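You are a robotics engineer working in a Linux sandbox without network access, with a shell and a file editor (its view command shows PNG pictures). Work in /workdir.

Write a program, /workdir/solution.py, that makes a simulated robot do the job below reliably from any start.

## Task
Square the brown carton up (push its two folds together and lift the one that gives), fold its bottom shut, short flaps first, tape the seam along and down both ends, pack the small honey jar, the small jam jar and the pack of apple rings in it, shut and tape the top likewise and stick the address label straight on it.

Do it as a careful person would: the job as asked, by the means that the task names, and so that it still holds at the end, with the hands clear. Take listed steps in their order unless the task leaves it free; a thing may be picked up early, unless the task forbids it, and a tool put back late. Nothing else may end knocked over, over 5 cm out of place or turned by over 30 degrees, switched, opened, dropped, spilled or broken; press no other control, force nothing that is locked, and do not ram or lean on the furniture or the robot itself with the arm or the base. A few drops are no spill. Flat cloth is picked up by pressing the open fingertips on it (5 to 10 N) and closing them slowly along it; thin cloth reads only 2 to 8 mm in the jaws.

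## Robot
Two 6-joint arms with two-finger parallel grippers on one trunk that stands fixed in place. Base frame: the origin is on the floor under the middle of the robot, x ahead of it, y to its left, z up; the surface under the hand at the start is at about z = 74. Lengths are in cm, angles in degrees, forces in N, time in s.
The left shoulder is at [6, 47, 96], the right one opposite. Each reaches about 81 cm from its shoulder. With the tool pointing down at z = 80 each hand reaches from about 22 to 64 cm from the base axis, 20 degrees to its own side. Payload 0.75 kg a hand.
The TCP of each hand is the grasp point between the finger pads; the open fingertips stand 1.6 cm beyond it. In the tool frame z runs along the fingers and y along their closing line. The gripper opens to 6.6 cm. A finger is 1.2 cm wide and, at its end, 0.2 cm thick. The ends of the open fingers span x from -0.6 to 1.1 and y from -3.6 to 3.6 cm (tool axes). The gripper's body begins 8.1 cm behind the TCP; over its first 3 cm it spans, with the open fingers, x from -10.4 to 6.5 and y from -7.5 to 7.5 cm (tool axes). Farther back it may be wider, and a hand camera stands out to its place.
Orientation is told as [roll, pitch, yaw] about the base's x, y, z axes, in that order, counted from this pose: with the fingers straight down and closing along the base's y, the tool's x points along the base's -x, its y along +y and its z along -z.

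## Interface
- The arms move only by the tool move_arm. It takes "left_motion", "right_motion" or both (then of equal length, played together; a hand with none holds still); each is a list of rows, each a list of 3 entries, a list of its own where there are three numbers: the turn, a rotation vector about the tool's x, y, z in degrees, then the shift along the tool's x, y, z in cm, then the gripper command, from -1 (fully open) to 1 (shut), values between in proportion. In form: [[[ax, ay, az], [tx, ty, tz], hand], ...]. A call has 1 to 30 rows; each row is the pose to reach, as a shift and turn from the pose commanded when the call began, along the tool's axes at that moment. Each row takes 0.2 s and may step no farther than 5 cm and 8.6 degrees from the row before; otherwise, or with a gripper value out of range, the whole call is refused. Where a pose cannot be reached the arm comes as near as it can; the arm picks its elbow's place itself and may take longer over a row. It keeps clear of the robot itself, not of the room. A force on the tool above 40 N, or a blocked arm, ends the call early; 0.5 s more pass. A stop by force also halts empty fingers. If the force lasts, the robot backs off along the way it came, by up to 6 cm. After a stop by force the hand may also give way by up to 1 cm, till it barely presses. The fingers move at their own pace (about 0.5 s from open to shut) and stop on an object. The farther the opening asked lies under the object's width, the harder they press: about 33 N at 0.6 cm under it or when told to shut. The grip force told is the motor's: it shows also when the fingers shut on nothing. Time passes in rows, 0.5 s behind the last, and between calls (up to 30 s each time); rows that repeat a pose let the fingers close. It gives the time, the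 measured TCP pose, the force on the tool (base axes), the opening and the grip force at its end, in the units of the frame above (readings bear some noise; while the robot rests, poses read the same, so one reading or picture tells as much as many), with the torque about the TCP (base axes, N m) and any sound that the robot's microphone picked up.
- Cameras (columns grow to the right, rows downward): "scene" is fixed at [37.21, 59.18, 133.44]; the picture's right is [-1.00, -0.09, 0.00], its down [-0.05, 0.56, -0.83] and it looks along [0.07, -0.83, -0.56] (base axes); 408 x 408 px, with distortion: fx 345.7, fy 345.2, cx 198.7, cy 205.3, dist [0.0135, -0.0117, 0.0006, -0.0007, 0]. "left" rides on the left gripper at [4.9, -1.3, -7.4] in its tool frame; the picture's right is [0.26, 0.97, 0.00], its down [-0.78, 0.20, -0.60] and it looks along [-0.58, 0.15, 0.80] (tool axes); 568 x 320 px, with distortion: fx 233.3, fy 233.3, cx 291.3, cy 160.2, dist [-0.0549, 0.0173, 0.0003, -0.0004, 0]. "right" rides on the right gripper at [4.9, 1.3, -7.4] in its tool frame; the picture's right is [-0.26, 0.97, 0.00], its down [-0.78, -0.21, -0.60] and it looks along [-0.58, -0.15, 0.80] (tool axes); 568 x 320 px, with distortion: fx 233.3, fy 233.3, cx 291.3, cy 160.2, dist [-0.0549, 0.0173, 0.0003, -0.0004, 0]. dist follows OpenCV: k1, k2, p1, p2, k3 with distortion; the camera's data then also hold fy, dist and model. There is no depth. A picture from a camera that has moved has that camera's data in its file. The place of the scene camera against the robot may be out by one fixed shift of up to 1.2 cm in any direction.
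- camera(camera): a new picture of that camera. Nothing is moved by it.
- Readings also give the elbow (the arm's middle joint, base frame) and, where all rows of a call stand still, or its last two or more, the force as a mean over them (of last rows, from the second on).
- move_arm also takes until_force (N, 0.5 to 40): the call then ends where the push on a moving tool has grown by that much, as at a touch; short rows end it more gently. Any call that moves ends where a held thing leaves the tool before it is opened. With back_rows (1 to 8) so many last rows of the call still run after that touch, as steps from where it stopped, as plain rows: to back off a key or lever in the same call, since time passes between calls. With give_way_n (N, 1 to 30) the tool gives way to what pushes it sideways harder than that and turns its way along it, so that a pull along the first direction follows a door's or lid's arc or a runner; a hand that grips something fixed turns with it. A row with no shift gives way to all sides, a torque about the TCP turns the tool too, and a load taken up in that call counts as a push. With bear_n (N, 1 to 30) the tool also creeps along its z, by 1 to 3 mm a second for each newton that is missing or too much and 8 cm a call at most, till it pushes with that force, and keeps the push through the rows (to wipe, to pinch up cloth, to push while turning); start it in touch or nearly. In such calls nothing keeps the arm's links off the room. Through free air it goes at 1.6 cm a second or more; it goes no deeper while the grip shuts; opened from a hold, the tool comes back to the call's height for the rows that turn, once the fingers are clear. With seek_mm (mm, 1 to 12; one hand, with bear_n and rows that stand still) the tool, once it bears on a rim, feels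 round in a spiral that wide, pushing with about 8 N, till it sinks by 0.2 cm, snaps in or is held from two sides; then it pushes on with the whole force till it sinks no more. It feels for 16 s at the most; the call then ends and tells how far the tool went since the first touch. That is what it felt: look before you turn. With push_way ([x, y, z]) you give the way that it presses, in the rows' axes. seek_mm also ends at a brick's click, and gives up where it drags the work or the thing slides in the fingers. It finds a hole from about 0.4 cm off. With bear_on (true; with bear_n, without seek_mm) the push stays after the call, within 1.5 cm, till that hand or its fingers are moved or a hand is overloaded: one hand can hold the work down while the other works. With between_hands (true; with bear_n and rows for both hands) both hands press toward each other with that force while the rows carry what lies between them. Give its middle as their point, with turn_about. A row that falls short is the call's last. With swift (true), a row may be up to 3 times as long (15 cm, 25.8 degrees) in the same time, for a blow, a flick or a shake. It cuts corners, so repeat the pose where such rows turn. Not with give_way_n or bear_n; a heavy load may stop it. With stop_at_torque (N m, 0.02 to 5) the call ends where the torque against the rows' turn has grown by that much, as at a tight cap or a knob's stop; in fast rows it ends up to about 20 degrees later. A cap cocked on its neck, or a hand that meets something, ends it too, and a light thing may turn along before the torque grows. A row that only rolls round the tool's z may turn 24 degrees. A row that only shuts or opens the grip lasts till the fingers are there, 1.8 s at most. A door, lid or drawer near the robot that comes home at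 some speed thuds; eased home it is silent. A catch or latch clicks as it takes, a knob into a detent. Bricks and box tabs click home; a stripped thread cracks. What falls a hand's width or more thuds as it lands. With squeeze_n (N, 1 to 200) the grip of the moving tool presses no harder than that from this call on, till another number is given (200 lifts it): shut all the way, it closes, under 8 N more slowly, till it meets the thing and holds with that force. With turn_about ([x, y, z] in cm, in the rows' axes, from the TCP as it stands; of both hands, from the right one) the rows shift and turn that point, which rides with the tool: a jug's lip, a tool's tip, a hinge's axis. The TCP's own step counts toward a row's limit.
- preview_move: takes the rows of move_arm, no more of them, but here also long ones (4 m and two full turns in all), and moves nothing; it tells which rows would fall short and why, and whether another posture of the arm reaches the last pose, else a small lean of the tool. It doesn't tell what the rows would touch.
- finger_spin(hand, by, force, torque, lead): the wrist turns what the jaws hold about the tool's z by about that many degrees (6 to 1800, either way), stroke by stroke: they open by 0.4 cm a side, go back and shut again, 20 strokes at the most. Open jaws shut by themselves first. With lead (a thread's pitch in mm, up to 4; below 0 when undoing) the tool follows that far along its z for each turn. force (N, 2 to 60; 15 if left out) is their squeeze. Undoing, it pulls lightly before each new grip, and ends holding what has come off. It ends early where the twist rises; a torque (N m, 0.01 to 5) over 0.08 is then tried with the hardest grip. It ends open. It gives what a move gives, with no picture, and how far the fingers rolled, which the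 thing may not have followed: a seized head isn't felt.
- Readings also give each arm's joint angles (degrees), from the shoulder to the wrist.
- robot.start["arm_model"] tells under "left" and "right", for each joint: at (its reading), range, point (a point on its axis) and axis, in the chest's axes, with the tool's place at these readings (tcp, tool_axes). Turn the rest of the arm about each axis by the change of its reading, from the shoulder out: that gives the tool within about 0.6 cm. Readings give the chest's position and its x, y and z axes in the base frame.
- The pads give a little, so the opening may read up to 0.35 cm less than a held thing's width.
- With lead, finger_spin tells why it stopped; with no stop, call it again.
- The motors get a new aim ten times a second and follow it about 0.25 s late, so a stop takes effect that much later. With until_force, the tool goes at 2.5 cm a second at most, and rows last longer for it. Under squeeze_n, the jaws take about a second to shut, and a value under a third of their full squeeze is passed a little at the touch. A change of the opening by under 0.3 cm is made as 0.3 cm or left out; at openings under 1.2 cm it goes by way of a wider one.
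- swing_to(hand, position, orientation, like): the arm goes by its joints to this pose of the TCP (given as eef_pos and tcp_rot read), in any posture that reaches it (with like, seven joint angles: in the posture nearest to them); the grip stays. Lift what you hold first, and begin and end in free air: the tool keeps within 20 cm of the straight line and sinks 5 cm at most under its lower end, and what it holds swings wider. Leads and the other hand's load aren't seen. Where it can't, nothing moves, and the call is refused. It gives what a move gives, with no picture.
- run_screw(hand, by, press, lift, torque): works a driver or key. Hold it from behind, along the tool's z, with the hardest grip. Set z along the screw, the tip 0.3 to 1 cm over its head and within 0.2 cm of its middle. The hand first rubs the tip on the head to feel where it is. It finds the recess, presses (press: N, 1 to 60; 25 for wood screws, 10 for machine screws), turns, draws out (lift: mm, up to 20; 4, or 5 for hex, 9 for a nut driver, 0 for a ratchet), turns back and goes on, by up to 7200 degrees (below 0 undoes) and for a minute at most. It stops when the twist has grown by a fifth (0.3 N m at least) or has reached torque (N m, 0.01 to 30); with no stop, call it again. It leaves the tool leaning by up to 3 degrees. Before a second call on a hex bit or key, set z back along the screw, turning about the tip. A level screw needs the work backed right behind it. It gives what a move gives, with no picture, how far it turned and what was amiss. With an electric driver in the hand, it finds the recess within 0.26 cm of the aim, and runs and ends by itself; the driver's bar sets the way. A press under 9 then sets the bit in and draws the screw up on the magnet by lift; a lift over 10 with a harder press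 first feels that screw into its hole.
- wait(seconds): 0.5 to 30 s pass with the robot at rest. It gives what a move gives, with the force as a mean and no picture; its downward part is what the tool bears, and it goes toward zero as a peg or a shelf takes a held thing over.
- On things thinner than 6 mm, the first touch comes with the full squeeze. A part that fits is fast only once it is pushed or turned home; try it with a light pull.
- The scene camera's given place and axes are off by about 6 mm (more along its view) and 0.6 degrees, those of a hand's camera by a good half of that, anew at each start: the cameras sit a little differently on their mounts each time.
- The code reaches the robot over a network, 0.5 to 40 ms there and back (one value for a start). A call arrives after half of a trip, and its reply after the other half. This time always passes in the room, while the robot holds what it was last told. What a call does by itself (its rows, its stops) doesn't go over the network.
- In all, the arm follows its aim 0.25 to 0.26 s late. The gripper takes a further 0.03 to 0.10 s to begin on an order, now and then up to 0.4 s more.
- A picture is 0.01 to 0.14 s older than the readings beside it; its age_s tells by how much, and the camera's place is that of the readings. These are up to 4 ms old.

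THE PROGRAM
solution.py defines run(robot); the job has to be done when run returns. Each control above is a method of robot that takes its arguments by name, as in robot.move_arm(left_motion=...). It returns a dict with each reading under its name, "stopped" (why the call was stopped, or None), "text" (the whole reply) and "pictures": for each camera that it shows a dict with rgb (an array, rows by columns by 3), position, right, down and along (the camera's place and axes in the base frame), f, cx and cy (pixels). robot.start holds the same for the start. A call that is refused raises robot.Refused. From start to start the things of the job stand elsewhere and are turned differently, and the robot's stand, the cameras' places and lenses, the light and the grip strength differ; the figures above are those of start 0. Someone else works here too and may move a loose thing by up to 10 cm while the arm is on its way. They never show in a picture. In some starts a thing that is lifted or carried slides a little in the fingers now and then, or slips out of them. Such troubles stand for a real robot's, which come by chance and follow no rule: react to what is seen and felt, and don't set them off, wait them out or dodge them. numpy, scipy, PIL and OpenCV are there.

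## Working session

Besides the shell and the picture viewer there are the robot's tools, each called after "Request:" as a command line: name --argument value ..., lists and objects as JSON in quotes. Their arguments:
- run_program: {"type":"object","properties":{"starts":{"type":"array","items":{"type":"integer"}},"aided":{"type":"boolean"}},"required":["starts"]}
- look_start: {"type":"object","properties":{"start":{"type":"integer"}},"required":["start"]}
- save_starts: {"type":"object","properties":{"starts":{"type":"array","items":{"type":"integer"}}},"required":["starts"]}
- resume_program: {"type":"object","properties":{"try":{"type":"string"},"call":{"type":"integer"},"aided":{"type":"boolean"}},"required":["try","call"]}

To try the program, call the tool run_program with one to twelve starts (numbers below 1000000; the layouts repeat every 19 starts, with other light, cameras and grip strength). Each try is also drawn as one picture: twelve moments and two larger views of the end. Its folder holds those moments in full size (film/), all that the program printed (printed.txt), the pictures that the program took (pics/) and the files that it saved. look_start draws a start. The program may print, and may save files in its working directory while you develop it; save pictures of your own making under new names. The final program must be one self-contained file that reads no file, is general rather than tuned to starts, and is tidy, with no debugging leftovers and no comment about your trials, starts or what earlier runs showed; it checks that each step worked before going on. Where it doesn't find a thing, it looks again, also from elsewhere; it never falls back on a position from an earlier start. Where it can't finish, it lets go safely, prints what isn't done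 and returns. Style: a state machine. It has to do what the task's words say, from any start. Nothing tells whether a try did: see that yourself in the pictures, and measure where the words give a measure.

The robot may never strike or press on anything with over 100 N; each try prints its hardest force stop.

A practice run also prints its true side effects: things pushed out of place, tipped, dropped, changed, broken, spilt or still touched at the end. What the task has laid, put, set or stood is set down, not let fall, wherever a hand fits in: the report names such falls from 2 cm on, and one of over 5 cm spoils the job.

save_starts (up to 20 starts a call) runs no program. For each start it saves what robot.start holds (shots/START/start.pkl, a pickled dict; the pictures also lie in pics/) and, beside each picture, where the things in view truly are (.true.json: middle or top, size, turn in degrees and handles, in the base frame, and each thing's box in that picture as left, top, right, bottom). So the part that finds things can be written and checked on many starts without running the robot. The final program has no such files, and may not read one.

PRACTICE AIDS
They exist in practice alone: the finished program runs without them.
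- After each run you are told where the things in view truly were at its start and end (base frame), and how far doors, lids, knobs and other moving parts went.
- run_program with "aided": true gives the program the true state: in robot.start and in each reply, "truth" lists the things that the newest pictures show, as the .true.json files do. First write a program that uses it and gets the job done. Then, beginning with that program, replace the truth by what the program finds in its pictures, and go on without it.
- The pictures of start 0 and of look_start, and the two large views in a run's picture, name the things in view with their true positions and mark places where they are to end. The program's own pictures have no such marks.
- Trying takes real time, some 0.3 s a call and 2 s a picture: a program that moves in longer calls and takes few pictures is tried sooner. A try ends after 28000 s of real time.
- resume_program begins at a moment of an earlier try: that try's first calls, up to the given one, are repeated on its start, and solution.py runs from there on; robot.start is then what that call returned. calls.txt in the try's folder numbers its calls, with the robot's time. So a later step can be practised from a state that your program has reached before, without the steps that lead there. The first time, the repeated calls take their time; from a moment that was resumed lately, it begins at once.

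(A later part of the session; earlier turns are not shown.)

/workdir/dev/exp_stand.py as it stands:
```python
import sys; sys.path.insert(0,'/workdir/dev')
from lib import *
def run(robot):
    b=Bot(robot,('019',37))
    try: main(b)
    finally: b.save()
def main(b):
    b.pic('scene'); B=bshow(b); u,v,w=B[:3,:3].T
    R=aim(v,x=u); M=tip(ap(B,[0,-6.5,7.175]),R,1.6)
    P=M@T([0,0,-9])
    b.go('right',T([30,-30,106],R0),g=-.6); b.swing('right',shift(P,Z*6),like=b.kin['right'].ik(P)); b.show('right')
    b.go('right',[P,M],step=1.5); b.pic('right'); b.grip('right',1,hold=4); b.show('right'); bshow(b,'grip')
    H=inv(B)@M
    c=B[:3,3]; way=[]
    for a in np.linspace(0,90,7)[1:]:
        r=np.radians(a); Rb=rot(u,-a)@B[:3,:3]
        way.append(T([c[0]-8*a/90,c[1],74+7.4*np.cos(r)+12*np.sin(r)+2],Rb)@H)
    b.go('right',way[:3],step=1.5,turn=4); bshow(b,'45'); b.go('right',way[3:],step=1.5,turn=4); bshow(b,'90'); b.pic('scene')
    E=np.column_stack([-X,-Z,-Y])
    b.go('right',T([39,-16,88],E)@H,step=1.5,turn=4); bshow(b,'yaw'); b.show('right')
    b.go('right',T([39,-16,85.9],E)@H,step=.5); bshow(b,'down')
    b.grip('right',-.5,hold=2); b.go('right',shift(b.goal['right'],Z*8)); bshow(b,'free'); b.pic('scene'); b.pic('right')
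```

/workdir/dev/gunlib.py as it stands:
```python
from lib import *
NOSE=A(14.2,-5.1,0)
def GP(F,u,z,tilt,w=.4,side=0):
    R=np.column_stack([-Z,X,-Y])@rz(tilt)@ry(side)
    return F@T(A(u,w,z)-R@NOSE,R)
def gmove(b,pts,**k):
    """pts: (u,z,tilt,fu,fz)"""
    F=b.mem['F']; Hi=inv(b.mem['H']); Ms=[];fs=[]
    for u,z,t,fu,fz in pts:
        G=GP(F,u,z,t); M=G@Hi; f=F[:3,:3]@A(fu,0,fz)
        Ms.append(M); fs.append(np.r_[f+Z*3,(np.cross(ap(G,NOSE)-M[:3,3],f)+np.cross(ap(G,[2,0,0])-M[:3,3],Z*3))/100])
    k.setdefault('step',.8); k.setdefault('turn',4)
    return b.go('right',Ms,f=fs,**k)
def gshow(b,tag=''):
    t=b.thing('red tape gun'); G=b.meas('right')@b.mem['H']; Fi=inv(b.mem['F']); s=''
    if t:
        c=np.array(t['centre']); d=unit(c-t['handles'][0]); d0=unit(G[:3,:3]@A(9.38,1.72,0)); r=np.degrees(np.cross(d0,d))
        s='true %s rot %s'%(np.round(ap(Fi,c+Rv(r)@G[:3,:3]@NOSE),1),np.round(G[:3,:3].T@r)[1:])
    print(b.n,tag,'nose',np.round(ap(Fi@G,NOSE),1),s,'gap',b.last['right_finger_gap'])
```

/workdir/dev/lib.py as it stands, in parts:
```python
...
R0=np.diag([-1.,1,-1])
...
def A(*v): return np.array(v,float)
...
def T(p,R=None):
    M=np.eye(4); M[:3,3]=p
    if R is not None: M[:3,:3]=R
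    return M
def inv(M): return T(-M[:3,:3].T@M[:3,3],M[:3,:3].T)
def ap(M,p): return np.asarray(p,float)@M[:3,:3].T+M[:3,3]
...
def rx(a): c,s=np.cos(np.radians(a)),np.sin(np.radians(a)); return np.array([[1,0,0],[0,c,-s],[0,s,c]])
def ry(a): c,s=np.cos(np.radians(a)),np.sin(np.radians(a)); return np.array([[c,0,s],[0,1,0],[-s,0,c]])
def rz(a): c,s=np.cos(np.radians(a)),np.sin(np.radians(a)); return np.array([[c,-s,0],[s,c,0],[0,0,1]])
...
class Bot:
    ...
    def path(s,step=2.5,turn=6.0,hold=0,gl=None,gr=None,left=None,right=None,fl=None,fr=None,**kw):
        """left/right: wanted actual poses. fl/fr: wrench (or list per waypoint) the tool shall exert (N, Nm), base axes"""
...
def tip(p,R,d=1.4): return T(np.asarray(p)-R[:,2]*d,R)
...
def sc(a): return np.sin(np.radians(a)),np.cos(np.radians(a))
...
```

Request:
resume_program --try "046_start18" --call 137 --aided true

```text
start 18: the program ran to its end; ended at 336 s after 20 calls; force stops 1, the hardest at 40 N; side effects: none; picture: runs/050_start18/film.png
truly, at the start (base frame, cm): brown carton middle [45.4, -8.2, 74.2], turned -89.0 degrees; small honey jar middle [47.6, 20.8, 78.2], turned -74.0 degrees; brown carton inside top [41.2, -8.2, 81.3], turned -89.0 degrees; small jam jar middle [40.6, 18.8, 78.2], turned -74.0 degrees; pack of apple rings middle [33.5, 16.8, 78.3], turned -74.0 degrees; address label middle [57.8, 16.5, 81.5], turned -90.0 degrees; brown carton left bottom flap middle [37.3, -5.2, 74.8], turned to 0.0 degrees (shut 90.0, open 0.0); brown carton front bottom flap middle [37.0, -8.3, 74.2], turned to 0.0 degrees (shut 90.0, open 0.0); brown carton back bottom flap middle [37.1, -22.2, 75.1], turned to 0.0 degrees (shut 90.0, open 0.0); brown carton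 left wall middle [45.3, -5.2, 74.8], turned to 2.0 degrees (shut 90.0, open 0.0); brown carton right bottom flap middle [37.5, -25.3, 74.4], turned to -0.0 degrees (shut 90.0, open 0.0); brown carton back wall middle [45.5, -22.2, 75.1], turned to 178.0 degrees (shut 90.0, open 0.0); farm goods board middle [40.6, 18.8, 74.4], turned -74.0 degrees; brown carton right wall middle [45.5, -25.2, 74.4], turned to 2.0 degrees (shut 90.0, open 0.0); brown carton left top flap middle [53.3, -5.1, 74.8], turned to 0.0 degrees (shut 90.0, open 0.0); brown carton front top flap middle [53.8, -8.1, 74.2], turned to 0.0 degrees (shut 90.0, open 0.0)
truly, at the end (base frame, cm): brown carton middle [44.7, -21.6, 79.0], turned -127.0 degrees; small honey jar middle [47.6, 20.8, 78.2], turned -74.0 degrees; brown carton inside top [38.9, -17.2, 74.8], turned -127.0 degrees; small jam jar middle [40.6, 18.8, 78.2], turned -74.0 degrees; pack of apple rings middle [33.5, 16.8, 78.3], turned -74.0 degrees; address label middle [57.8, 16.5, 81.5], turned -90.0 degrees; brown carton right wall middle [32.7, -25.4, 79.0], turned to 89.6 degrees (shut 90.0, open 0.0); brown carton left wall middle [45.1, -9.1, 79.0], turned to 89.6 degrees (shut 90.0, open 0.0); brown carton right top flap middle [32.8, -25.4, 87.0], turned to 0.0 degrees (shut 90.0, open 0.0); brown carton left top flap middle [45.1, -9.1, 87.0], turned to -0.0 degrees (shut 90.0, open 0.0); brown carton back wall middle [33.2, -12.9, 79.0], turned to 90.4 degrees (shut 90.0, open 0.0); brown carton right bottom flap middle [34.9, -22.5, 74.6], turned to 89.9 degrees (shut 90.0, open 0.0); brown carton left bottom flap middle [42.9, -12.0, 74.6], turned to 89.9 degrees (shut 90.0, open 0.0); brown carton back top flap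 middle [33.2, -12.9, 87.4], turned to 0.1 degrees (shut 90.0, open 0.0); brown carton front top flap middle [44.6, -21.6, 87.4], turned to 0.3 degrees (shut 90.0, open 0.0); brown carton front bottom flap middle [41.8, -19.4, 74.2], turned to 90.2 degrees (shut 90.0, open 0.0)
truly, parts that move: brown carton left bottom flap turns from 90 (shut) to 0 (open) degrees: 0 at the start, 0 to 90 on the way, 89.9 at the end; brown carton front bottom flap turns from 90 (shut) to 0 (open) degrees: 0 at the start, 0 to 90.3 on the way, 90.2 at the end; brown carton back bottom flap turns from 90 (shut) to 0 (open) degrees: 0 at the start, 0 to 90.3 on the way, 90.2 at the end; brown carton left wall turns from 90 (shut) to 0 (open) degrees: 2 at the start, 2 to 89.7 on the way, 89.6 at the end; brown carton right bottom flap turns from 90 (shut) to 0 (open) degrees: -0 at the start, -0 to 90 on the way, 89.9 at the end; brown carton back wall turns from 90 (shut) to 0 (open) degrees: 178 at the start, 90 to 178 on the way, 90.4 at the end; brown carton right wall turns from 90 (shut) to 0 (open) degrees: 2 at the start, 2 to 90 on the way, 89.6 at the end; brown carton left top flap turns from 90 (shut) to 0 (open) degrees: 0 at the start, 0 to 0 on the way, -0 at the end
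138 flip th90 Bb=90 Fb=90 Lb=90 Rb=90 Bt=1 Ft=1 Rt=0 [ 40.1 -16.4  85.9] u [ 0.63 -0.78 -0.  ] v [-0.  0. -1.]
   !! 143 move stopped in row 9 (left hand): the force on the tool passed its limit at 40 N (the readings are from after the stop); the commanded pose is now the mea
144  th90 Bb=90 Fb=90 Lb=90 Rb=90 Bt=0 Ft=0 Rt=0 [ 40.2 -16.7  85.9] u [ 0.68 -0.74  0.  ] v [ 0. -0. -1.]
144  L p 39.5,-4.5,85.3 e 0.0,0.0,0.0 r 0,0,0 F -2,4,0 g5.0 q -48,44,73,-47,43,-101
144  R p 41.8,-28.9,86.0 e 0.0,0.0,0.0 r 0,0,0 F 1,-2,0 g5.0 q 8,17,122,62,48,59
   !! 145 move stopped in row 1 (right hand): the held thing left the tool; the commanded pose is now the measured one
146  th90 Bb=90 Fb=90 Lb=90 Rb=90 Bt=0 Ft=0 Rt=0 [ 40.4 -16.7  85.9] u [ 0.67 -0.74  0.  ] v [ 0. -0. -1.]
146  L p 39.8,-4.4,85.7 e 0.0,0.0,0.0 r 0,0,0 F 2,-4,1 g4.9 q -47,43,73,-48,43,-100
146  R p 42.0,-29.0,86.4 e 0.0,0.0,0.0 r 0,0,0 F 0,0,1 g5.0 q 8,16,122,62,48,59
148  th90 Bb=90 Fb=90 Rb=90 Bt=0 Ft=0 Rt=0 [ 36.9 -15.5  97.8] u [ 0.11 -0.61  0.79] v [ 0.99  0.13 -0.03]
148  L p 39.1,-3.3,95.7 e 0.1,0.1,-0.2 r 1,-0,-0 F -9,26,-5 g5.2 q -42,37,95,-121,60,51
148  R p 39.3,-27.0,100.9 e 0.3,-0.4,0.8 r 0,-1,-1 F 7,-20,3 g5.1 q -0,15,124,91,90,-50
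150  th90 Bb=90 Fb=90 Lb=90 Rb=90 Bt=0 Ft=0 Lt=-0 Rt=0 [ 38.8 -15.   96.6] u [-0.76 -0.65  0.07] v [0.04 0.06 1.  ]
150  L p 42.8,-2.6,98.6 e 1.7,0.8,0.6 r -0,-0,2 F 6,21,-4 g5.1 q -39,36,90,-118,58,135
150  R p 36.7,-26.6,98.0 e -0.2,-0.0,-0.0 r -1,0,0 F -6,-20,1 g5.1 q 1,16,130,90,89,-146
152  th90 Bb=90 Fb=90 Lb=90 Bt=0 Ft=0 Lt=-0 Rt=0 [ 39.2 -17.2  81.4] u [-0.63 -0.78  0.01] v [ 0.01 -0.    1.  ]
152  L p 40.5,-5.4,84.6 e 1.3,0.3,1.3 r -1,-0,2 F -6,27,3 g5.2 q -51,42,79,-47,26,64
152  R p 39.1,-28.6,83.3 e 0.2,-0.3,-0.0 r -0,-1,1 F -1,-19,2 g5.1 q 8,23,119,55,56,-132
154  th90 Bb=90 Fb=90 Lb=90 Rb=90 Bt=0 Ft=0 Lt=-0 Rt=0 [ 39.1 -17.3  79. ] u [-0.64 -0.77  0.  ] v [0. 0. 1.]
154  L p 40.5,-5.5,82.2 e 1.4,0.2,1.4 r -1,-1,1 F 2,24,7 g5.2 q -51,44,79,-51,24,70
154  R p 38.9,-28.7,80.8 e 0.1,-0.4,0.1 r -1,-1,1 F -0,-23,7 g5.2 q 8,26,119,57,53,-136
   !! 156 move stopped in row 2 (left hand): the held thing left the tool; the commanded pose is now the measured one
157 done th90 Fb=90 Lb=90 Rb=90 Bt=0 Ft=0 Lt=-0 Rt=0 [ 38.9 -17.3  79. ] u [-0.61 -0.8   0.  ] v [0. 0. 1.]
```

```bash
cd /workdir; cp solution.py dev/exp_vflip.py
cat dev/layouts.py | head -50; python dev/layouts.py
```

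```text
import sys,json,glob,pickle; sys.path.insert(0,'/workdir/dev')
from lib import *
def truth(s):
    d={}
    for f in glob.glob('/workdir/shots/%d/**/*.true.json'%s,recursive=True):
        j=json.load(open(f)); j=j if isinstance(j,list) else j.get('things',j)
        for t in j: d[t['name']]=t
    return d
def poly(c,yaw,a,b):
    R=rz(yaw)[:2,:2]; return np.array([c[:2]+R@A(i*a/2,j*b/2) for i,j in((1,1),(1,-1),(-1,-1),(-1,1))])
if __name__=='__main__':
    ims=[]
    for s in range(19):
        d=truth(s); im=np.full((200,400,3),255,'uint8'); P=lambda p:np.int32(np.column_stack([(40-np.atleast_2d(p)[:,1])*3.6+20,(75-np.atleast_2d(p)[:,0])*3.6]))
        for y in range(-60,41,10): cv2.polylines(im,[P(A([20,y],[75,y]))],0,(225,225,225) if y else (150,150,150))
        for x in range(20,76,10): cv2.polylines(im,[P(A([x,-65],[x,45]))],0,(225,225,225))
        g=lambda n:d.get(n)
        c=g('brown carton'); 
        if c:
            o=np.array(c['centre']); u=rz(c['yaw'])[:,0]; cv2.polylines(im,[P(poly(o+7*u,c['yaw'],34,23.9))],1,(0,90,160),2)
        for n,col,sz in(('farm goods board',(200,0,0),(10,20)),('address label',(0,0,0),(6.4,9.6)),('red tape gun',(0,0,255),(30.7,12.5)),('pack of apple rings',(0,160,0),(8,4.5)),('small jam jar',(90,0,90),(5,5)),('small honey jar',(0,180,220),(5,5))):
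            t=g(n)
            if t: cv2.polylines(im,[P(poly(np.array(t['centre']),t['yaw'],*t['size'][:2]))],1,col,1)
        cv2.putText(im,str(s),(2,14),0,.5,(0,0,0)); ims.append(im)
    ims.append(ims[0]*0)
    cv2.imwrite('/workdir/view/a.png',np.vstack([np.hstack(ims[i:i+4]) for i in range(0,20,4)]))
    print(sorted(set(k for s in range(19) for k in truth(s))))
    print([s for s in range(19) if 'red tape gun' in truth(s)])
['address label', 'brown carton', 'brown carton back bottom flap', 'brown carton back top flap', 'brown carton back wall', 'brown carton front bottom flap', 'brown carton front top flap', 'brown carton inside', 'brown carton left bottom flap', 'brown carton left top flap', 'brown carton left wall', 'brown carton right bottom flap', 'brown carton right top flap', 'brown carton right wall', 'farm goods board', 'label feeder', 'pack of apple rings', 'red tape gun', 'small honey jar', 'small jam jar']
[4, 5, 6, 8, 9, 10]
```

View /workdir/view/a.png

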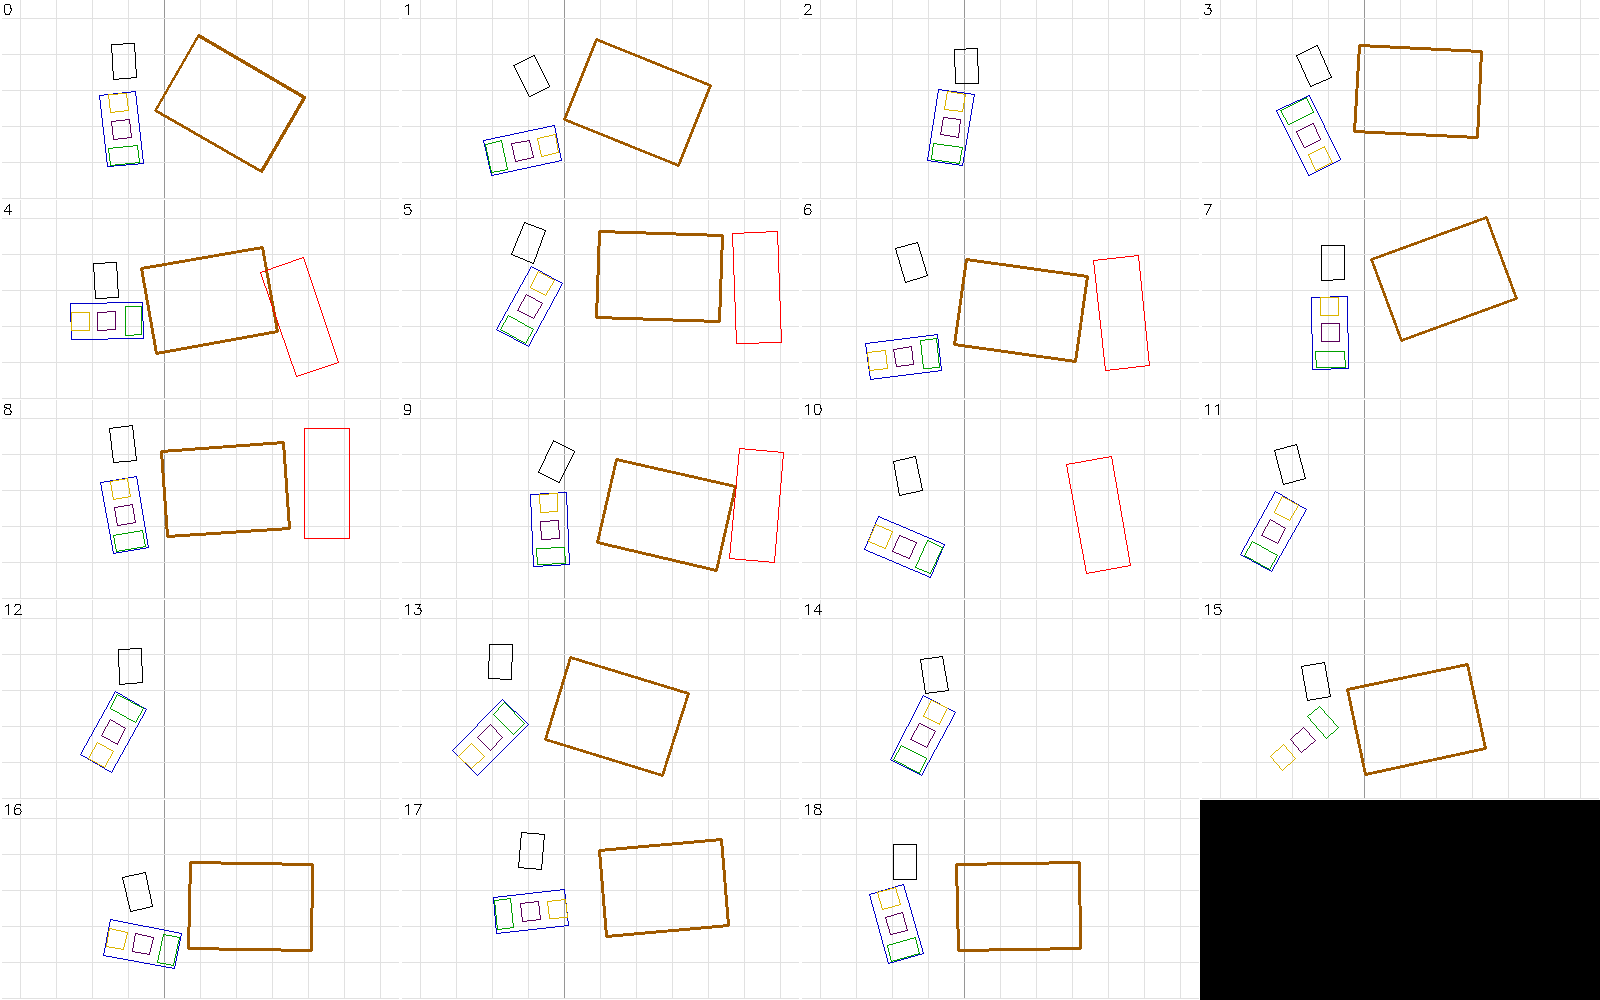

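```bash
cd /workdir/dev; for f in exp_square.py exp_fold.py exp_long.py; do echo "### $f"; tail -n +7 $f; done
```

```text
### exp_square.py
def ang(b):
    t=cstate(b,pr=False)
    a=[t[k]['now'] for k in('left wall','right wall') if k in t]+[180-t[k]['now'] for k in('back wall',) if k in t]
    return round(a[0],1) if a else None, t['']['tilt'] if '' in t else None
def main(b):
    b.sync()
    C=flat_frame(b); u,v=C[:3,0],C[:3,1]
    def RL(a): return aim(-Z*np.cos(np.radians(a))+u*np.sin(np.radians(a)),x=-u)
    def RR(a): return aim(-Z*np.cos(np.radians(a))-u*np.sin(np.radians(a)),x=u)
    al,ar=20,25
    L=lambda x,z,a=al: tip(ap(C,[x,0,z]),RL(a),1.6); R=lambda x,z,a=ar: tip(ap(C,[x,0,z]),RR(a),1.6)
    b.path(left=[L(-11.5,5),L(-11.5,1.5)],right=[R(25.5,5),R(25.5,1.5)],gl=-.2,gr=-.2)
    b.path(left=L(-11.5,-.1),right=R(25.5,-.1),step=.6)
    zl=b.meas('left')[2,3]-L(0,0)[2,3]+.05; zr=b.meas('right')[2,3]-R(0,0)[2,3]+.05
    b.path(left=L(-10.6,zl),right=R(24.6,zr),step=.5)
    b.path(fl=u*19-Z*4,fr=-u*33,hold=1); print(b.last['left_force'],b.last['right_force'])
    for th,F in((5,33),(8,30),(12,24),(17,17),(24,11),(32,8),(45,6),(60,5),(75,4),(85,4),(95,4),(105,4),(120,4),(135,4),(145,4)):
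        c,s=np.cos(np.radians(th)),np.sin(np.radians(th))
        a=np.interp(th,[20,90],[20,48]); sh=np.interp(th,[0,90],[0,8])
        Rr=RR(np.interp(th,[0,30,85],[25,20,-25])); d=np.interp(th,[0,30],[.7,1.6])
        P=ap(C,[sh+10+14*c+.35*s,0,.35+14*s+.3*s]); Mr=T(P-Rr@A(-.6-d*.36,0,1.6-d),Rr)
        if th<=85: r=b.path(left=L(-10.6+sh,.1+.6*np.sin(np.radians(a)),a),right=Mr,fl=u*min(F,19)-Z*4,fr=-u*F-Z*np.interp(th,[30,85],[0,5]),step=.5,hold=1)
        else:
            if th==95:
                b.path(right=Mr,fr=-u*3-Z*8,step=.5); b.path(left=[shift(b.goal['left'],-u*4+Z*4),shift(b.goal['left'],-u*8+Z*22-v*8)],fl=0)
            b.path(right=Mr,fr=-u*2-Z*8,step=.5)
        print(th,F,ang(b),(inv(C)@b.meas('left')@T([0,0,1.6]))[:3,3],(inv(b.goal['right'])@b.meas('right'))[:3,3],b.last['right_force'])
        if th>=12 and (ang(b)[0] or 9)<4: return
        if th in(85,145): b.pic('scene');b.pic('left');b.pic('right')
    b.path(fr=0); print(ang(b))
    for i in range(4):
        b.path(right=shift(b.goal['right'],u*3+Z*3),step=1); print(ang(b))
    b.wait(5); print(ang(b)); b.pic('scene')
    b.wait(30); print(ang(b))
### exp_fold.py
def sc(a): return np.sin(np.radians(a)),np.cos(np.radians(a))
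def rim(b,tag):
    if hasattr(b.r,'worst'): return T([38,-17,90.7],rz(-45))
    b.pic('scene'); B=bshow(b,tag); u=unit(B[:3,0]*A(1,1,0)); u=u*np.sign(u@A(1,-1,0))
    return T(B[:3,3]+Z*4.8,np.column_stack([u,np.cross(Z,u),Z]))
def hook(F,sg,f,d=2.2):
    t=np.interp(f,[30,100],[50,0]); s,k=sc(f); out=X*sg; m=sc(max(t+17,f))
    E=out*10-Z*.38+7.15*(-out*s+Z*k)+(out*k+Z*s)*.35
    return F@tip(E+d*(out*m[0]-Z*m[1])+(out*k+Z*s)*.2,aim(-Z*sc(t)[1]+out*sc(t)[0],x=-Y),1.6)
def main(b):
    b.pic('scene'); B=bshow(b); u,v,w=B[:3,:3].T
    M=tip(ap(B,[0,-6.5,7.175]),aim(v,x=u),1.6)
    b.go('right',M,step=1.5); b.grip('right',1,hold=4)
    H=inv(B)@M
    c=B[:3,3]; way=[]
    for a in np.linspace(0,90,7)[1:]:
        r=np.radians(a); Rb=rot(u,-a)@B[:3,:3]
        way.append(T([c[0]-10*a/90,c[1],74+7.4*np.cos(r)+12*np.sin(r)+2],Rb)@H)
    b.go('right',way,step=1.5,turn=4)
    E=rz(45)@np.column_stack([-Y,-Z,X])
    b.go('right',T([37.5,-16,88],E)@H,step=1.5,turn=4)
    b.go('right',T([37.5,-16,85.9],E)@H,step=.5)
    b.grip('right',-.5,hold=2); b.go('right',shift(b.goal['right'],Z*8))
    for sg in (1,-1):
        F=rim(b,'hook')
        b.go('right',[shift(hook(F,sg,0),Z*4),shift(hook(F,sg,0),Z*1)],g=1)
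        b.go('right',hook(F,sg,0),f=-Z*7,step=.5); f0=0
        for f in (25,55,104):
            an=np.linspace(f0,f,int((f-f0)/6)+2)[1:]
            b.go('right',[hook(F,sg,a) for a in an],f=[-Z*np.interp(a,[10,40],[7,3])-F[:3,0]*sg*2*sc(a)[1] for a in an],step=.5); bshow(b,'at %d'%f); f0=f
        b.wait(3); b.go('right',shift(b.goal['right'],Z*13),f=0)
    F=rim(b,'shorts')
    R=aim(-Z*sc(18)[1]-X*sc(18)[0],x=-Y); yo=R[:,1]*np.sign(R[2,1])*3.4
    W=lambda z,u=-5: F@tip(A(u,-2.5,z)-yo,R,1.6)
    b.go('right',[W(11),W(4.5)],g=-1); b.pic('right'); b.go('right',W(-.1,-4.6),f=-Z*5,step=.5); bshow(b,'W2'); b.show('right'); b.pic('right')
    def Lf(f):
        ga=np.interp(f,[30,90],[15,30]); d=np.interp(f,[20,55],[2,0]); r=np.interp(f,[55,90],[7.15,5.6]); s,k=sc(f)
        p=ap(F,A(-5.5,7,0)+r*(-Y*s+Z*k)+(Y*k+Z*s)*.35); a=A(0,-1,0); R=aim(-Z*sc(ga)[0]+a*sc(ga)[1],x=-Z-a)
        return T(p-R@A(.6+d*.33,0,1.6-d),R)
    b.go('left',[shift(Lf(0),A(0,5,2)),shift(Lf(0),Z*1)],g=1); b.go('left',Lf(0),f=-Z*6,step=.5); f0=0
    for f in (20,50,92):
        b.go('left',[Lf(a) for a in np.linspace(f0,f,int((f-f0)/6)+2)[1:]],f=-Z*6-F[:3,1]*3*sc(f)[1],step=.5); bshow(b,'at %d'%f); b.show('left'); f0=f
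    b.pic('scene')
### exp_long.py
def sc(a): return np.sin(np.radians(a)),np.cos(np.radians(a))
def rim(b,tag):
    b.pic('scene'); B=bshow(b,tag); u=unit(B[:3,0]*A(1,1,0)); u=u*np.sign(u@A(1,-1,0))
    return T(B[:3,3]+Z*4.8,np.column_stack([u,np.cross(Z,u),Z]))
def main(b):
    def long(h,F):
        sg=1 if h=='left' else -1; out=Y*sg; a=F[:3,:3]@unit(A(sg,-sg,0))
        def P(f):
            ga=np.interp(f,[50,62,90],[0,18,32]); d=np.interp(f,[48,56],[2.5,0]); r=np.interp(f,[56,62,90],[7.15,5.9,5.5]); s,k=sc(f)
            p=ap(F,A(-4*sg,7*sg,0)+r*(-out*s+Z*k)+(out*k+Z*s)*.35); R=aim(-Z*sc(ga)[0]+a*sc(ga)[1],x=-Z-a)
            return T(p-R@A(.6+d*.33,0,1.6-d),R)
        b.go(h,[shift(P(0),-a*5+Z*4),shift(P(0),Z*1.2)],g=1); b.go(h,P(0),f=-Z*8,step=.5); f0=0
        for f in (48,62,92):
            an=np.linspace(f0,f,int((f-f0)/4)+2)[1:]
            b.go(h,[P(x) for x in an],f=[-Z*(13 if h=='left' else 10)-F[:3,1]*sg*2*sc(x)[1] for x in an],step=.5); bshow(b,'at %d'%f); b.show(h); f0=f
    F=rim(b,'W2'); long('left',F)
    b.go('right',[shift(b.goal['right'],Z*10),shift(b.goal['right'],A(0,-12,14))],f=0); F=rim(b,'far'); long('right',F)
    b.wait(3); b.path(left=shift(b.goal['left'],A(0,3,8)),right=shift(b.goal['right'],A(-2,-4,10)),fl=0,fr=0); F=rim(b,'free')
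    b.go('right',T([38,-44,100],R0))
    b.pic('right','find'); G=frame_of(b.thing('red tape gun')); n,v=G[:3,0],G[:3,1]
    RL=F[:3,:3]@aim(-Z+X,x=-Z); Hd=lambda z: tip(ap(F,[-6.5,0,z]),RL,1.6)
    b.go('left',Hd(6),g=-.4); b.go('left',Hd(.6),f=-Z*16,step=.5); bshow(b,'hold'); b.show('left')
    R=aim(-Z,x=-n); P=ap(G,[-4.5,-1.72,0]); P[2]=76; M=tip(P,R,1.6)
    b.go('right',[M@T([0,0,-8]),M@T([0,0,-2]),M],g=-.3,step=1.5); b.grip('right',1,hold=4)
    H=inv(b.meas('right'))@frame_of(b.thing('red tape gun'))
    b.go('right',[shift(M,Z*13),shift(M,Z*24)],step=1,f=Z*3)
    t=b.thing('red tape gun'); a=np.degrees(np.arcsin((t['handles'][0][2]-t['centre'][2])/9.38)); print(a)
    b.mem['H']=about(A(0,0,1.3),Y,a)@H; b.mem['G']=G; b.mem['M']=M; b.pic('scene')
```

```bash
cd /workdir/dev; for f in exp_stand.py exp_close.py exp_gun.py gunlib.py exp_flip.py; do echo "### $f"; tail -n +2 $f; done; cat dry.py
```

```text
### exp_stand.py
from lib import *
def run(robot):
    b=Bot(robot,('019',37))
    try: main(b)
    finally: b.save()
def main(b):
    b.pic('scene'); B=bshow(b); u,v,w=B[:3,:3].T
    R=aim(v,x=u); M=tip(ap(B,[0,-6.5,7.175]),R,1.6)
    P=M@T([0,0,-9])
    b.go('right',T([30,-30,106],R0),g=-.6); b.swing('right',shift(P,Z*6),like=b.kin['right'].ik(P)); b.show('right')
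    b.go('right',[P,M],step=1.5); b.pic('right'); b.grip('right',1,hold=4); b.show('right'); bshow(b,'grip')
    H=inv(B)@M
    c=B[:3,3]; way=[]
    for a in np.linspace(0,90,7)[1:]:
        r=np.radians(a); Rb=rot(u,-a)@B[:3,:3]
        way.append(T([c[0]-8*a/90,c[1],74+7.4*np.cos(r)+12*np.sin(r)+2],Rb)@H)
    b.go('right',way[:3],step=1.5,turn=4); bshow(b,'45'); b.go('right',way[3:],step=1.5,turn=4); bshow(b,'90'); b.pic('scene')
    E=np.column_stack([-X,-Z,-Y])
    b.go('right',T([39,-16,88],E)@H,step=1.5,turn=4); bshow(b,'yaw'); b.show('right')
    b.go('right',T([39,-16,85.9],E)@H,step=.5); bshow(b,'down')
    b.grip('right',-.5,hold=2); b.go('right',shift(b.goal['right'],Z*8)); bshow(b,'free'); b.pic('scene'); b.pic('right')
### exp_close.py
from lib import *
def run(robot):
    b=Bot(robot,('036',75))
    try: main(b)
    finally: b.save()
def main(b):
    def long(h,F):
        sg=1 if h=='left' else -1; out=Y*sg; a=F[:3,:3]@unit(A(sg,-sg,0))
        def P(f):
            ga=np.interp(f,[42,58,80],[0,16,32]); d=2.2; s,k=sc(f)
            p=ap(F,A(-3*sg,7*sg,0)+7.15*(-out*s+Z*k)+(out*k+Z*s)*.35); R=aim(-Z*sc(ga)[0]+a*sc(ga)[1],x=-Z-a)
            return T(p-R@A(.6+d*.33,0,1.6-d),R)
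        b.go(h,[shift(P(0),-a*5+Z*4),shift(P(0),Z*1.2)],g=1); b.go(h,P(0),f=-Z*8,step=.5); f0=0
        for f in (48,66,82):
            an=np.linspace(f0,f,int((f-f0)/4)+2)[1:]
            b.go(h,[P(x) for x in an],f=[-Z*np.interp(x,[30,70],[10,6])-F[:3,1]*sg*2*sc(x)[1] for x in an],step=.5); bshow(b,'at %d'%f); b.show(h); f0=f
        b.wait(4)
        b.go(h,[shift(P(x),Z*1.5) for x in(66,48,30)]+[shift(P(30),Z*4-a*8)],f=0,step=1.5)
    b.go('left',[shift(b.goal['left'],A(0,1,4)),shift(b.goal['left'],A(-2,8,10))],f=0,step=1.5)
    F=rim(b,'far'); long('right',F); F=rim(b,'near')
    b.go('right',T([38,-44,100],R0))
    b.pic('right','find'); G=frame_of(b.thing('red tape gun')); n,v=G[:3,0],G[:3,1]
    RL=F[:3,:3]@aim(-Z*1.3+X,x=-Z)
    Hd=lambda f: tip(ap(F,[-6,0,5.1*sc(f)[1]+.35*sc(f)[0]]),RL,1.6); gg=lambda f: 1-(2*(7-5.1*sc(f)[0]+.35*sc(f)[1])-.4)/3.3
    b.go('left',[shift(Hd(45),Z*7),shift(Hd(45),Z*1)],g=-1); b.go('left',Hd(45),f=-Z*8,step=.5); bshow(b,'touch'); b.show('left')
    for an in ((55,65),(75,90)):
        b.go('left',[Hd(f) for f in an],g=[max(-1,gg(f)) for f in an],f=[-Z*np.interp(f,[45,90],[9,19]) for f in an],step=.4); bshow(b,'hold'); b.show('left')
    b.pic('scene'); b.pic('left'); b.mem['F']=rim(b,'held')
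    R=aim(-Z,x=-n); P=ap(G,[-4.5,-1.72,0]); P[2]=76; M=tip(P,R,1.6)
    b.go('right',[M@T([0,0,-8]),M@T([0,0,-2]),M],g=-.3,step=1.5); b.grip('right',1,hold=4)
    H=inv(b.meas('right'))@frame_of(b.thing('red tape gun'))
    b.go('right',[shift(M,Z*13),shift(M,Z*24)],step=1,f=Z*3)
    t=b.thing('red tape gun'); a=np.degrees(np.arcsin((t['handles'][0][2]-t['centre'][2])/9.38)); print(a)
    b.mem['H']=about(A(0,0,1.3),Y,a)@H; b.mem['G']=G; b.mem['M']=M; b.pic('scene')
### exp_gun.py
from gunlib import *
def run(robot):
    b=Bot(robot,('038',94))
    try: main(b)
    finally: b.save()
def hang(b,M0,H):
    t=b.thing('red tape gun'); d=inv(b.meas('right'))[:3,:3]@(np.array(t['centre'])-t['handles'][0])
    a=np.degrees(np.arctan2(d[2],d[0])); print('hang %.1f'%a,d,'handle',ap(inv(b.meas('right')),t['handles'][0]),b.last['right_finger_gap']); return a
def main(b):
    b.mem['F']=rim(b,'held'); b.pic('right')
    G=frame_of(b.thing('red tape gun')); n,v=G[:3,0],G[:3,1]; k=b.kin['right']
    P=ap(G,[-4.4,-1.72,0]); P[2]=76; M=tip(P,aim(-Z,x=n),1.6); q=k.ik(M); print(q); q[5]=np.clip(q[5],-172,172); M=k.fk(q)
    b.go('right',[k.fk(np.r_[k.ik(shift(M,Z*14))[:5],q[5]*s]) for s in(.3,.6,1)],g=-.3,turn=8)
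    b.go('right',[M@T([0,0,-2]),M],step=1.5); b.grip('right',1,hold=4)
    H=inv(b.meas('right'))@frame_of(b.thing('red tape gun'))
    b.go('right',[shift(M,Z*13+n*4),shift(M,Z*25+n*6)],step=1,f=Z*3); b.pic('scene'); hang(b,M,H)
    M2=b.goal['right']; b.go('right',about(M2[:3,3],v,-25)@M2); b.pic('scene'); a=hang(b,M,H)
    if DRY(b): a=56
    b.mem['H']=about(A(0,0,1.2),-Y,a-1)@H; b.mem['G']=G; b.mem['M']=M
    q0=b.q('right'); q1=k.ik(GP(b.mem['F'],17,3,0)@inv(b.mem['H']))
    b.go('right',[k.fk(q0+(q1-q0)*s) for s in np.linspace(0,1,7)[1:]],turn=8); b.pic('scene'); gshow(b,'ready'); hang(b,M,H); b.pic('right','ready')
    gmove(b,[(14,0,-25,0,0),(13,-5,-45,0,0)],step=1.5); gshow(b,'pre')
    gmove(b,[(11.5,-5,-45,0,0),(11.5,-5,-45,-3,0)],step=.4,hold=3); gshow(b,'wall'); b.pic('scene','wall')
    gmove(b,[(11.5,-2,-35,-3,3),(11.5,1,-20,-2,3),(11,3,-10,-1,3)],step=.5); gshow(b,'up'); b.pic('scene','up')
    gmove(b,[(8.5,2.5,-10,-3,1),(8,1.5,-10,-3,-10)],step=.5); gshow(b,'edge'); bshow(b); b.pic('scene','edge')
    gmove(b,[(2,1.5,-10,-3,-12)],step=.5); gshow(b,'top'); bshow(b); b.pic('scene','top'); b.pic('left','top'); b.pic('right','top')
### gunlib.py
NOSE=A(14.2,-5.1,0)
def GP(F,u,z,tilt,w=.4,side=0):
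    R=np.column_stack([-Z,X,-Y])@rz(tilt)@ry(side)
    return F@T(A(u,w,z)-R@NOSE,R)
def gmove(b,pts,**k):
    """pts: (u,z,tilt,fu,fz)"""
    F=b.mem['F']; Hi=inv(b.mem['H']); Ms=[];fs=[]
    for u,z,t,fu,fz in pts:
        G=GP(F,u,z,t); M=G@Hi; f=F[:3,:3]@A(fu,0,fz)
        Ms.append(M); fs.append(np.r_[f+Z*3,(np.cross(ap(G,NOSE)-M[:3,3],f)+np.cross(ap(G,[2,0,0])-M[:3,3],Z*3))/100])
    k.setdefault('step',.8); k.setdefault('turn',4)
    return b.go('right',Ms,f=fs,**k)
def gshow(b,tag=''):
    t=b.thing('red tape gun'); G=b.meas('right')@b.mem['H']; Fi=inv(b.mem['F']); s=''
    if t:
        c=np.array(t['centre']); d=unit(c-t['handles'][0]); d0=unit(G[:3,:3]@A(9.38,1.72,0)); r=np.degrees(np.cross(d0,d))
        s='true %s rot %s'%(np.round(ap(Fi,c+Rv(r)@G[:3,:3]@NOSE),1),np.round(G[:3,:3].T@r)[1:])
    print(b.n,tag,'nose',np.round(ap(Fi@G,NOSE),1),s,'gap',b.last['right_finger_gap'])
### exp_flip.py
from gunlib import *
def run(robot):
    b=Bot(robot,('041',106))
    try: main(b)
    finally: b.save()
def main(b):
    F=b.mem['F']; RL=F[:3,:3]@aim(unit(A(1,-1,0))-Z,x=-Z); S=lambda z: tip(ap(F,[-2,5.5,z]),RL,1.6)
    gmove(b,[(14,0,-30,0,0),(13,-4.5,-65,0,0)],step=1.5); gshow(b,'pre')
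    gmove(b,[(11.5,-4.5,-65,0,0),(11.5,-4.5,-65,-5,0)],step=.4,hold=3); gshow(b,'wall')
    gmove(b,[(11.5,-3,-68,-5,4),(11.5,.5,-68,-5,4)],step=.5); gshow(b,'up')
    nu=lambda: ap(inv(F)@b.meas('right')@b.mem['H'],NOSE)[0]
    u0=nu()
    for z in(1.3,2,2.7,3.4):
        gmove(b,[(11.3,z,-65,-5,4)],step=.5)
        if nu()<u0-.6: break
    for p in((10.3,2.2,-45,-5,1),(9.3,1.7,-25,-4,-4),(7,1.5,-10,-3,-7)):
        gmove(b,[p],step=.5)
    gmove(b,[(2,1.5,-10,-3,-9)],step=.5); gshow(b,'top')
    b.go('left',shift(b.goal['left'],Z*4),f=0,step=1)
    b.go('left',[S(4),S(1.2)],g=1); b.go('left',S(.6),f=-Z*12,step=.5); bshow(b,'side')
    gmove(b,[(-4,1.5,0,-2,-8),(-9.5,1.5,25,-1,-5)],step=.5); gshow(b,'end'); b.pic('scene','end')
    gmove(b,[(-11,1.2,45,-1,-4),(-11.5,.3,60,2,-3)],step=.5); gshow(b,'corner')
    gmove(b,[(-11.5,-2,70,4,-2),(-11.5,-4.5,70,4,-2)],step=.5); gshow(b,'down'); bshow(b); b.pic('scene','down')
    gmove(b,[(-10.35-max(1.15,2.3*sc(t)[1]-1.3*sc(t)[0]),-5,t,3,-2) for t in(55,45,35,25)],step=.5); gshow(b,'cut')
    gmove(b,[(-16,-5,20,0,0),(-18,8,0,0,0)],step=1.5)
    b.go('left',[S(5),shift(S(15),Y*10)],f=0); bshow(b)
    gmove(b,[(-10,10,0,0,0),(20,8,0,0,0)],step=2.5)
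    M=b.mem['M']; G=b.mem['G']; n=G[:3,0]; k=b.kin['right']
    arc=lambda a: shift(M,n*(19.7-19.7*sc(a)[1]+2.9*sc(a)[0])+Z*(19.7*sc(a)[0]+2.9*sc(a)[1]-2.9))
    q0=b.q('right'); q1=k.ik(shift(arc(56),Z*6))
    b.go('right',[k.fk(q0+(q1-q0)*s) for s in np.linspace(0,1,7)[1:]],turn=8); b.pic('scene','off')
    b.go('right',[arc(a) for a in(56,48,40,32,24,16,8,0)],f=[Z*a/20 for a in(56,48,40,32,24,16,8,0)],step=1); b.pic('scene'); print(b.thing('red tape gun'),G[:3,3])
    b.grip('right',-.3,hold=2); b.go('right',shift(M,Z*14)); b.pic('scene'); print(b.thing('red tape gun'))
    flip(b)
def flip(b):
    F=rim(b,'flip'); u=F[:3,0]; k=b.kin['right']
    end=lambda sg,c,d=0: tip(A(sg*(10.35+d),-3.3,-3.5),aim(-X*sg*sc(c)[1]+Y*sc(c)[0],x=Y),1.6)
    E=about(A(0,0,-8.2),X,-90)
    jump(b,'right',[F@shift(end(1,50,5),Z*10),F@end(1,50),F@E@end(1,50)]); jump(b,'left',[F@shift(end(-1,30,6),Z*12),F@end(-1,30),F@E@end(-1,30)])
    b.path(left=F@end(-1,30,3),right=F@end(1,50,3),gl=-.4,gr=-.4)
    L,R=end(-1,30,.3),end(1,50,.45)
    b.path(left=F@L,right=F@R,step=.6); b.show('left'); b.show('right')
    b.path(fl=u*10,fr=-u*10,hold=1); b.show('left'); b.show('right'); rim(b,'squeeze')
    def B(a,lift): return F@T([0,0,-8.55+7.35*sc(a)[0]+8.55*sc(a)[1]+lift])@about(A(0,0,-8.2),X,-a)
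    for an in ((0,15,30,45),(60,75,90)):
        b.path(left=[B(a,1.5)@L for a in an],right=[B(a,1.5)@R for a in an],step=1,turn=4); b.pic('scene','turn'); bshow(b); b.show('left'); b.show('right')
    b.path(left=B(90,0)@L,right=B(90,0)@R,step=.4); b.path(fl=0,fr=0); b.path(left=shift(b.goal['left'],-u*3),right=shift(b.goal['right'],u*3),step=1)
    b.path(left=[shift(b.goal['left'],Z*15),shift(b.goal['left'],Z*18+Y*15)],right=shift(b.goal['right'],Z*12)); b.pic('scene','lying'); bshow(b)
"""dry.py RUN [CALL]: runs solution.py on a kinematic fake robot, with the truth of that run"""
import sys,os,runpy; sys.path.insert(0,'/workdir/dev')
from lib import *
class Fake:
    class Refused(Exception): pass
    def __init__(s,run,n):
        log=pickle.load(open(glob.glob('/workdir/runs/%s*/log.pkl'%run)[0],'rb')); s.tr={}
        e=[x for x in log if x['n']==n][0] if n else log[0]
        for x in (log[::-1] if not n else [x for x in log if x['n']<=n]):
            for t in x['reply'].get('truth',[]): s.tr[t['name']]=t
        for x in pickle.load(open('/workdir/runs/024_start18/log.pkl','rb')):
            for t in x['reply'].get('truth',[]): s.tr.setdefault(t['name'],t)
        s.pics={x['cam']:x['reply']['pictures'][x['cam']] for x in log if x['kind']=='pic'}
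        s.st=dict(e['last']); s.cmd=dict(e['cmd']); s.k={h:Kin(h) for h in s.cmd}
        s.q={h:np.array(s.st[h+'_joint angles'])[[0,1,3,4,5,6]]*s.k[h].sg for h in s.cmd}; s.start=s.rep(); s.worst={}
    def rep(s): return dict(s.st,truth=list(s.tr.values()),text='',stopped=None,pictures={})
    def put(s,h,M,off=MID,like=None):
        q=s.k[h].ik(M,s.q[h] if like is None else like); s.cmd[h]=M
        if q is None: print('DRY out of reach',h,M[:3,3]); return
        if like is None and abs(q-s.q[h]).max()>25: print('DRY joint jump',h,s.q[h],q)
        s.q[h]=q; m=s.k[h].fk(q-off)
        s.st[h+'_eef_pos']=m[:3,3].tolist(); s.st[h+'_tcp_rot']=R2rpy(m[:3,:3]).tolist(); s.st[h+'_joint angles']=np.insert((q-off)*s.k[h].sg,2,0).tolist()
    def move_arm(s,left_motion=None,right_motion=None,**k):
        for h,m in(('left',left_motion),('right',right_motion)):
            if m:
                C=s.cmd[h]
                for r in m: s.put(h,C@T(r[1],Rv(r[0])))
                n=len(m)
        s.st['clock']+=.2*n+.5
        return s.rep()
    def swing_to(s,hand,position,orientation,like=None):
        s.put(hand,T(position,rpy2R(orientation)),0*MID,s.q[hand] if like is None else np.array(like)[[0,1,3,4,5,6]]*s.k[hand].sg); return s.rep()
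    def camera(s,camera): return dict(s.rep(),pictures={camera:s.pics.get(camera) or dict(rgb=np.zeros((9,9,3),'uint8'),position=[0,0,0],right=X,down=Y,along=Z,f=1,cx=0,cy=0)})
    def wait(s,seconds): return s.rep()
os.makedirs('/tmp/dry',exist_ok=True); os.chdir('/tmp/dry')
import io,contextlib
buf=io.StringIO()
try:
    with contextlib.redirect_stdout(buf): f=Fake(sys.argv[1],int(sys.argv[2]) if len(sys.argv)>2 else 0); runpy.run_path('/workdir/solution.py')['run'](f)
    print('dry ok, t=%.0f'%f.st['clock'])
except Exception as e:
    import traceback; print('DRY FAIL',[x.lineno for x in traceback.extract_tb(e.__traceback__) if 'lib.py' not in x.filename][2:],repr(e))
L=buf.getvalue().split('\n'); print('\n'.join(L if os.environ.get('V') else [l for l in L if 'DRY' in l][:5]))
```

```bash
cd /workdir; cat >> dev/lib.py <<'E'

def grid(xs,ys,zs): return np.array(np.meshgrid(xs,ys,zs)).reshape(3,-1).T
def hand_points(gap):
    L=np.linspace; P=[grid([-2.3,0,2.3],L(-7.5,7.5,11),[-8.1,-11]),grid([4.3,6.6],[-2.6,0,2.6],[-7.7,-10.2]),grid([-3.5,3.5],[-3,3],[-13,-16,-20])]
    P+=[grid([x],[-3,0,3],[z]) for x,z in((-5,-13),(-7,-12.5),(-8.7,-11.5),(-10.4,-10.5),(-11.7,-11.7),(-13,-13),(-12,-15.5))]
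    for d in(0,1,2,3,4.5,6,7.4,9):
        e=min(d,7.4); P.append(grid([-.6-.324*e,0,.6+.324*e],A(-1,1)*(gap/2+.2+.306*e),[1.6-d]))
    return np.vstack(P)
def boxdist(P,M,half):
    d=np.abs(ap(inv(M),P))-half
    return np.linalg.norm(np.maximum(d,0),axis=-1)+np.minimum(d.max(-1),0)
E
cat > /tmp/pk.py <<'E'
import sys; sys.path.insert(0,'/workdir/dev')
from lib import *
from scipy.optimize import differential_evolution as de
L=np.linspace
# dense hand
def dense(gap):
    P=[grid(L(-2.3,2.3,5),L(-7.5,7.5,31),[-8.1,-9.5,-11]),grid(L(4.3,6.6,5),L(-2.6,2.6,3),[-7.7,-9,-10.2])]
    xs=L(-5,-13,17); P+=[grid([x],[-3,0,3],[np.interp(-x,[5,7,10.4,13],[-13,-12.5,-10.5,-13])]) for x in xs]
    return np.vstack(P+[hand_points(gap)])
HP={0:dense(5.8),1:dense(5.3)}
walls_=[(T([0,s*7.175,8.3]),A(10.3,.175,8.0)) for s in(1,-1)]+[(T([s*10.175,0,8.0]),A(.175,7.3,7.85)) for s in(1,-1)]
th=L(0,2*np.pi,16,endpoint=False); circ=np.column_stack([2.5*np.cos(th),2.5*np.sin(th),th*0]); JAR=np.vstack([circ,circ+Z*6.8])
PACK=grid(L(-4,4,7),L(-2.25,2.25,4),[0,7])
def cyl(P,c): 
    d=np.column_stack([np.linalg.norm(P[:,:2]-c[:2],axis=1)-2.5,P[:,2]-6.8]); return np.linalg.norm(np.maximum(d,0),axis=1)+np.minimum(d.max(1),0)
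def score(x,depth,pr=False):
    done=[];out=[]
    for i in range(3):
        u,w,yaw,lean,tilt=x[5*i:5*i+5]; pack=i==2
        I=T([u,w,abs(sc(tilt)[0])*2.4],rz(yaw+90)@rx(tilt))
        M=I@tip(A(0,0,(7 if pack else 6.8)-depth),ry(lean)@R0,1.6)
        H=ap(M,HP[int(pack)]); O=ap(I,PACK if pack else JAR); S=np.vstack([H,O])
        c=min(boxdist(S,*wl).min() for wl in walls_)
        for d in done: c=min(c,cyl(S,d).min())
        done.append(A(u,w,0)); out.append(c)
    if pr: print(np.round(x.reshape(3,5),1),np.round(out,2))
    return -min(out)-.1*np.mean(out)+.002*np.abs(x[4::5]).sum()+.001*np.abs(x[3::5]).sum()
for depth,tl,ln in((2.2,10,15),(2.2,10,0.1),(2.2,.1,15)):
    r=de(score,[(-7,7),(-4.5,4.5),(-35,35),(-ln,ln),(-tl,tl)]*3,args=(depth,),maxiter=130,popsize=8,seed=1,polish=False); print(depth,tl,ln); score(r.x,depth,True)
E
timeout 550 python /tmp/pk.py
```

```text
2.2 10 15
[[-6.1 -2.8 -1.2  1.8  0.5]
 [-0.7  1.5 -8.2  6.   1.3]
 [ 6.8 -0.8 -0.7 -0.2 -1.7]] [-0.09  0.93 -0.08]
2.2 10 0.1
[[  4.    3.1   2.2   0.1  -8.3]
 [  1.5  -3.5   0.4   0.    1. ]
 [ -3.5   1.8 -16.   -0.    8.9]] [0.58 0.38 0.49]
2.2 0.1 15
[[ 5.5  1.4  0.3  5.1 -0. ]
 [-1.3  3.3 -3.4 -0.8  0.1]
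 [ 0.5 -4.2 -5.1  1.9 -0. ]] [ 0.03  0.51 -0.05]
```

```bash
cd /workdir; python - <<'E'
exec(open('/tmp/pk.py').read().split('for depth')[0])
from scipy.optimize import minimize
for x0 in ([-4.3,3.5,0,0,10, -4.3,-2.6,0,15,10, 2.3,.8,0,0,-4],[-4.3,3.5,0,0,10, -4.3,-2.6,0,-15,10, 2.3,.8,0,0,-4]):
    x0=np.array(x0,float); score(x0,2.2,True)
    sc_=np.tile([1,1,5,5,5],3)
    r=minimize(lambda y:score(y*sc_,2.2)+.2*np.maximum(abs(y*sc_)[4::5]-11,0).sum(),x0/sc_,method='Nelder-Mead',options=dict(maxfev=5000,adaptive=True,initial_simplex=np.vstack([x0/sc_,x0/sc_+.5*np.eye(15)]))); score(r.x*sc_,2.2,True)
E
```

```text
[[-4.3  3.5  0.   0.  10. ]
 [-4.3 -2.6  0.  15.  10. ]
 [ 2.3  0.8  0.   0.  -4. ]] [0.5  0.01 0.54]
[[-4.6  3.8  0.3 -4.1 11. ]
 [-3.7 -1.9  8.1 12.4 10.5]
 [ 2.7  1.1 -7.   0.1 -4.4]] [0.73 0.73 0.73]
[[ -4.3   3.5   0.    0.   10. ]
 [ -4.3  -2.6   0.  -15.   10. ]
 [  2.3   0.8   0.    0.   -4. ]] [ 0.5  -0.02  0.54]
[[ -3.4   1.8   2.9  -0.2  11. ]
 [ -4.1  -3.2  -0.  -11.9   8.4]
 [  2.7  -0.2  -0.5   2.4  -1.1]] [1.84 0.09 0.09]
```

```bash
cd /workdir
ls shots/0 shots/0/pics; python - <<'E'
import cv2,numpy as np,glob
ims=[cv2.resize(cv2.imread(glob.glob('/workdir/shots/%d/**/*scene.png'%s,recursive=True)[0]),(320,320),interpolation=cv2.INTER_AREA) for s in range(19)]
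ims.append(ims[0]*0)
cv2.imwrite('/workdir/view/a.png',np.vstack([np.hstack(ims[i:i+5]) for i in range(0,20,5)]))
E
```

```text
shots/0:
pics
start.pkl

shots/0/pics:
000_left.json
000_left.png
000_left.true.json
000_right.json
000_right.png
000_right.true.json
000_scene.json
000_scene.png
000_scene.true.json
```

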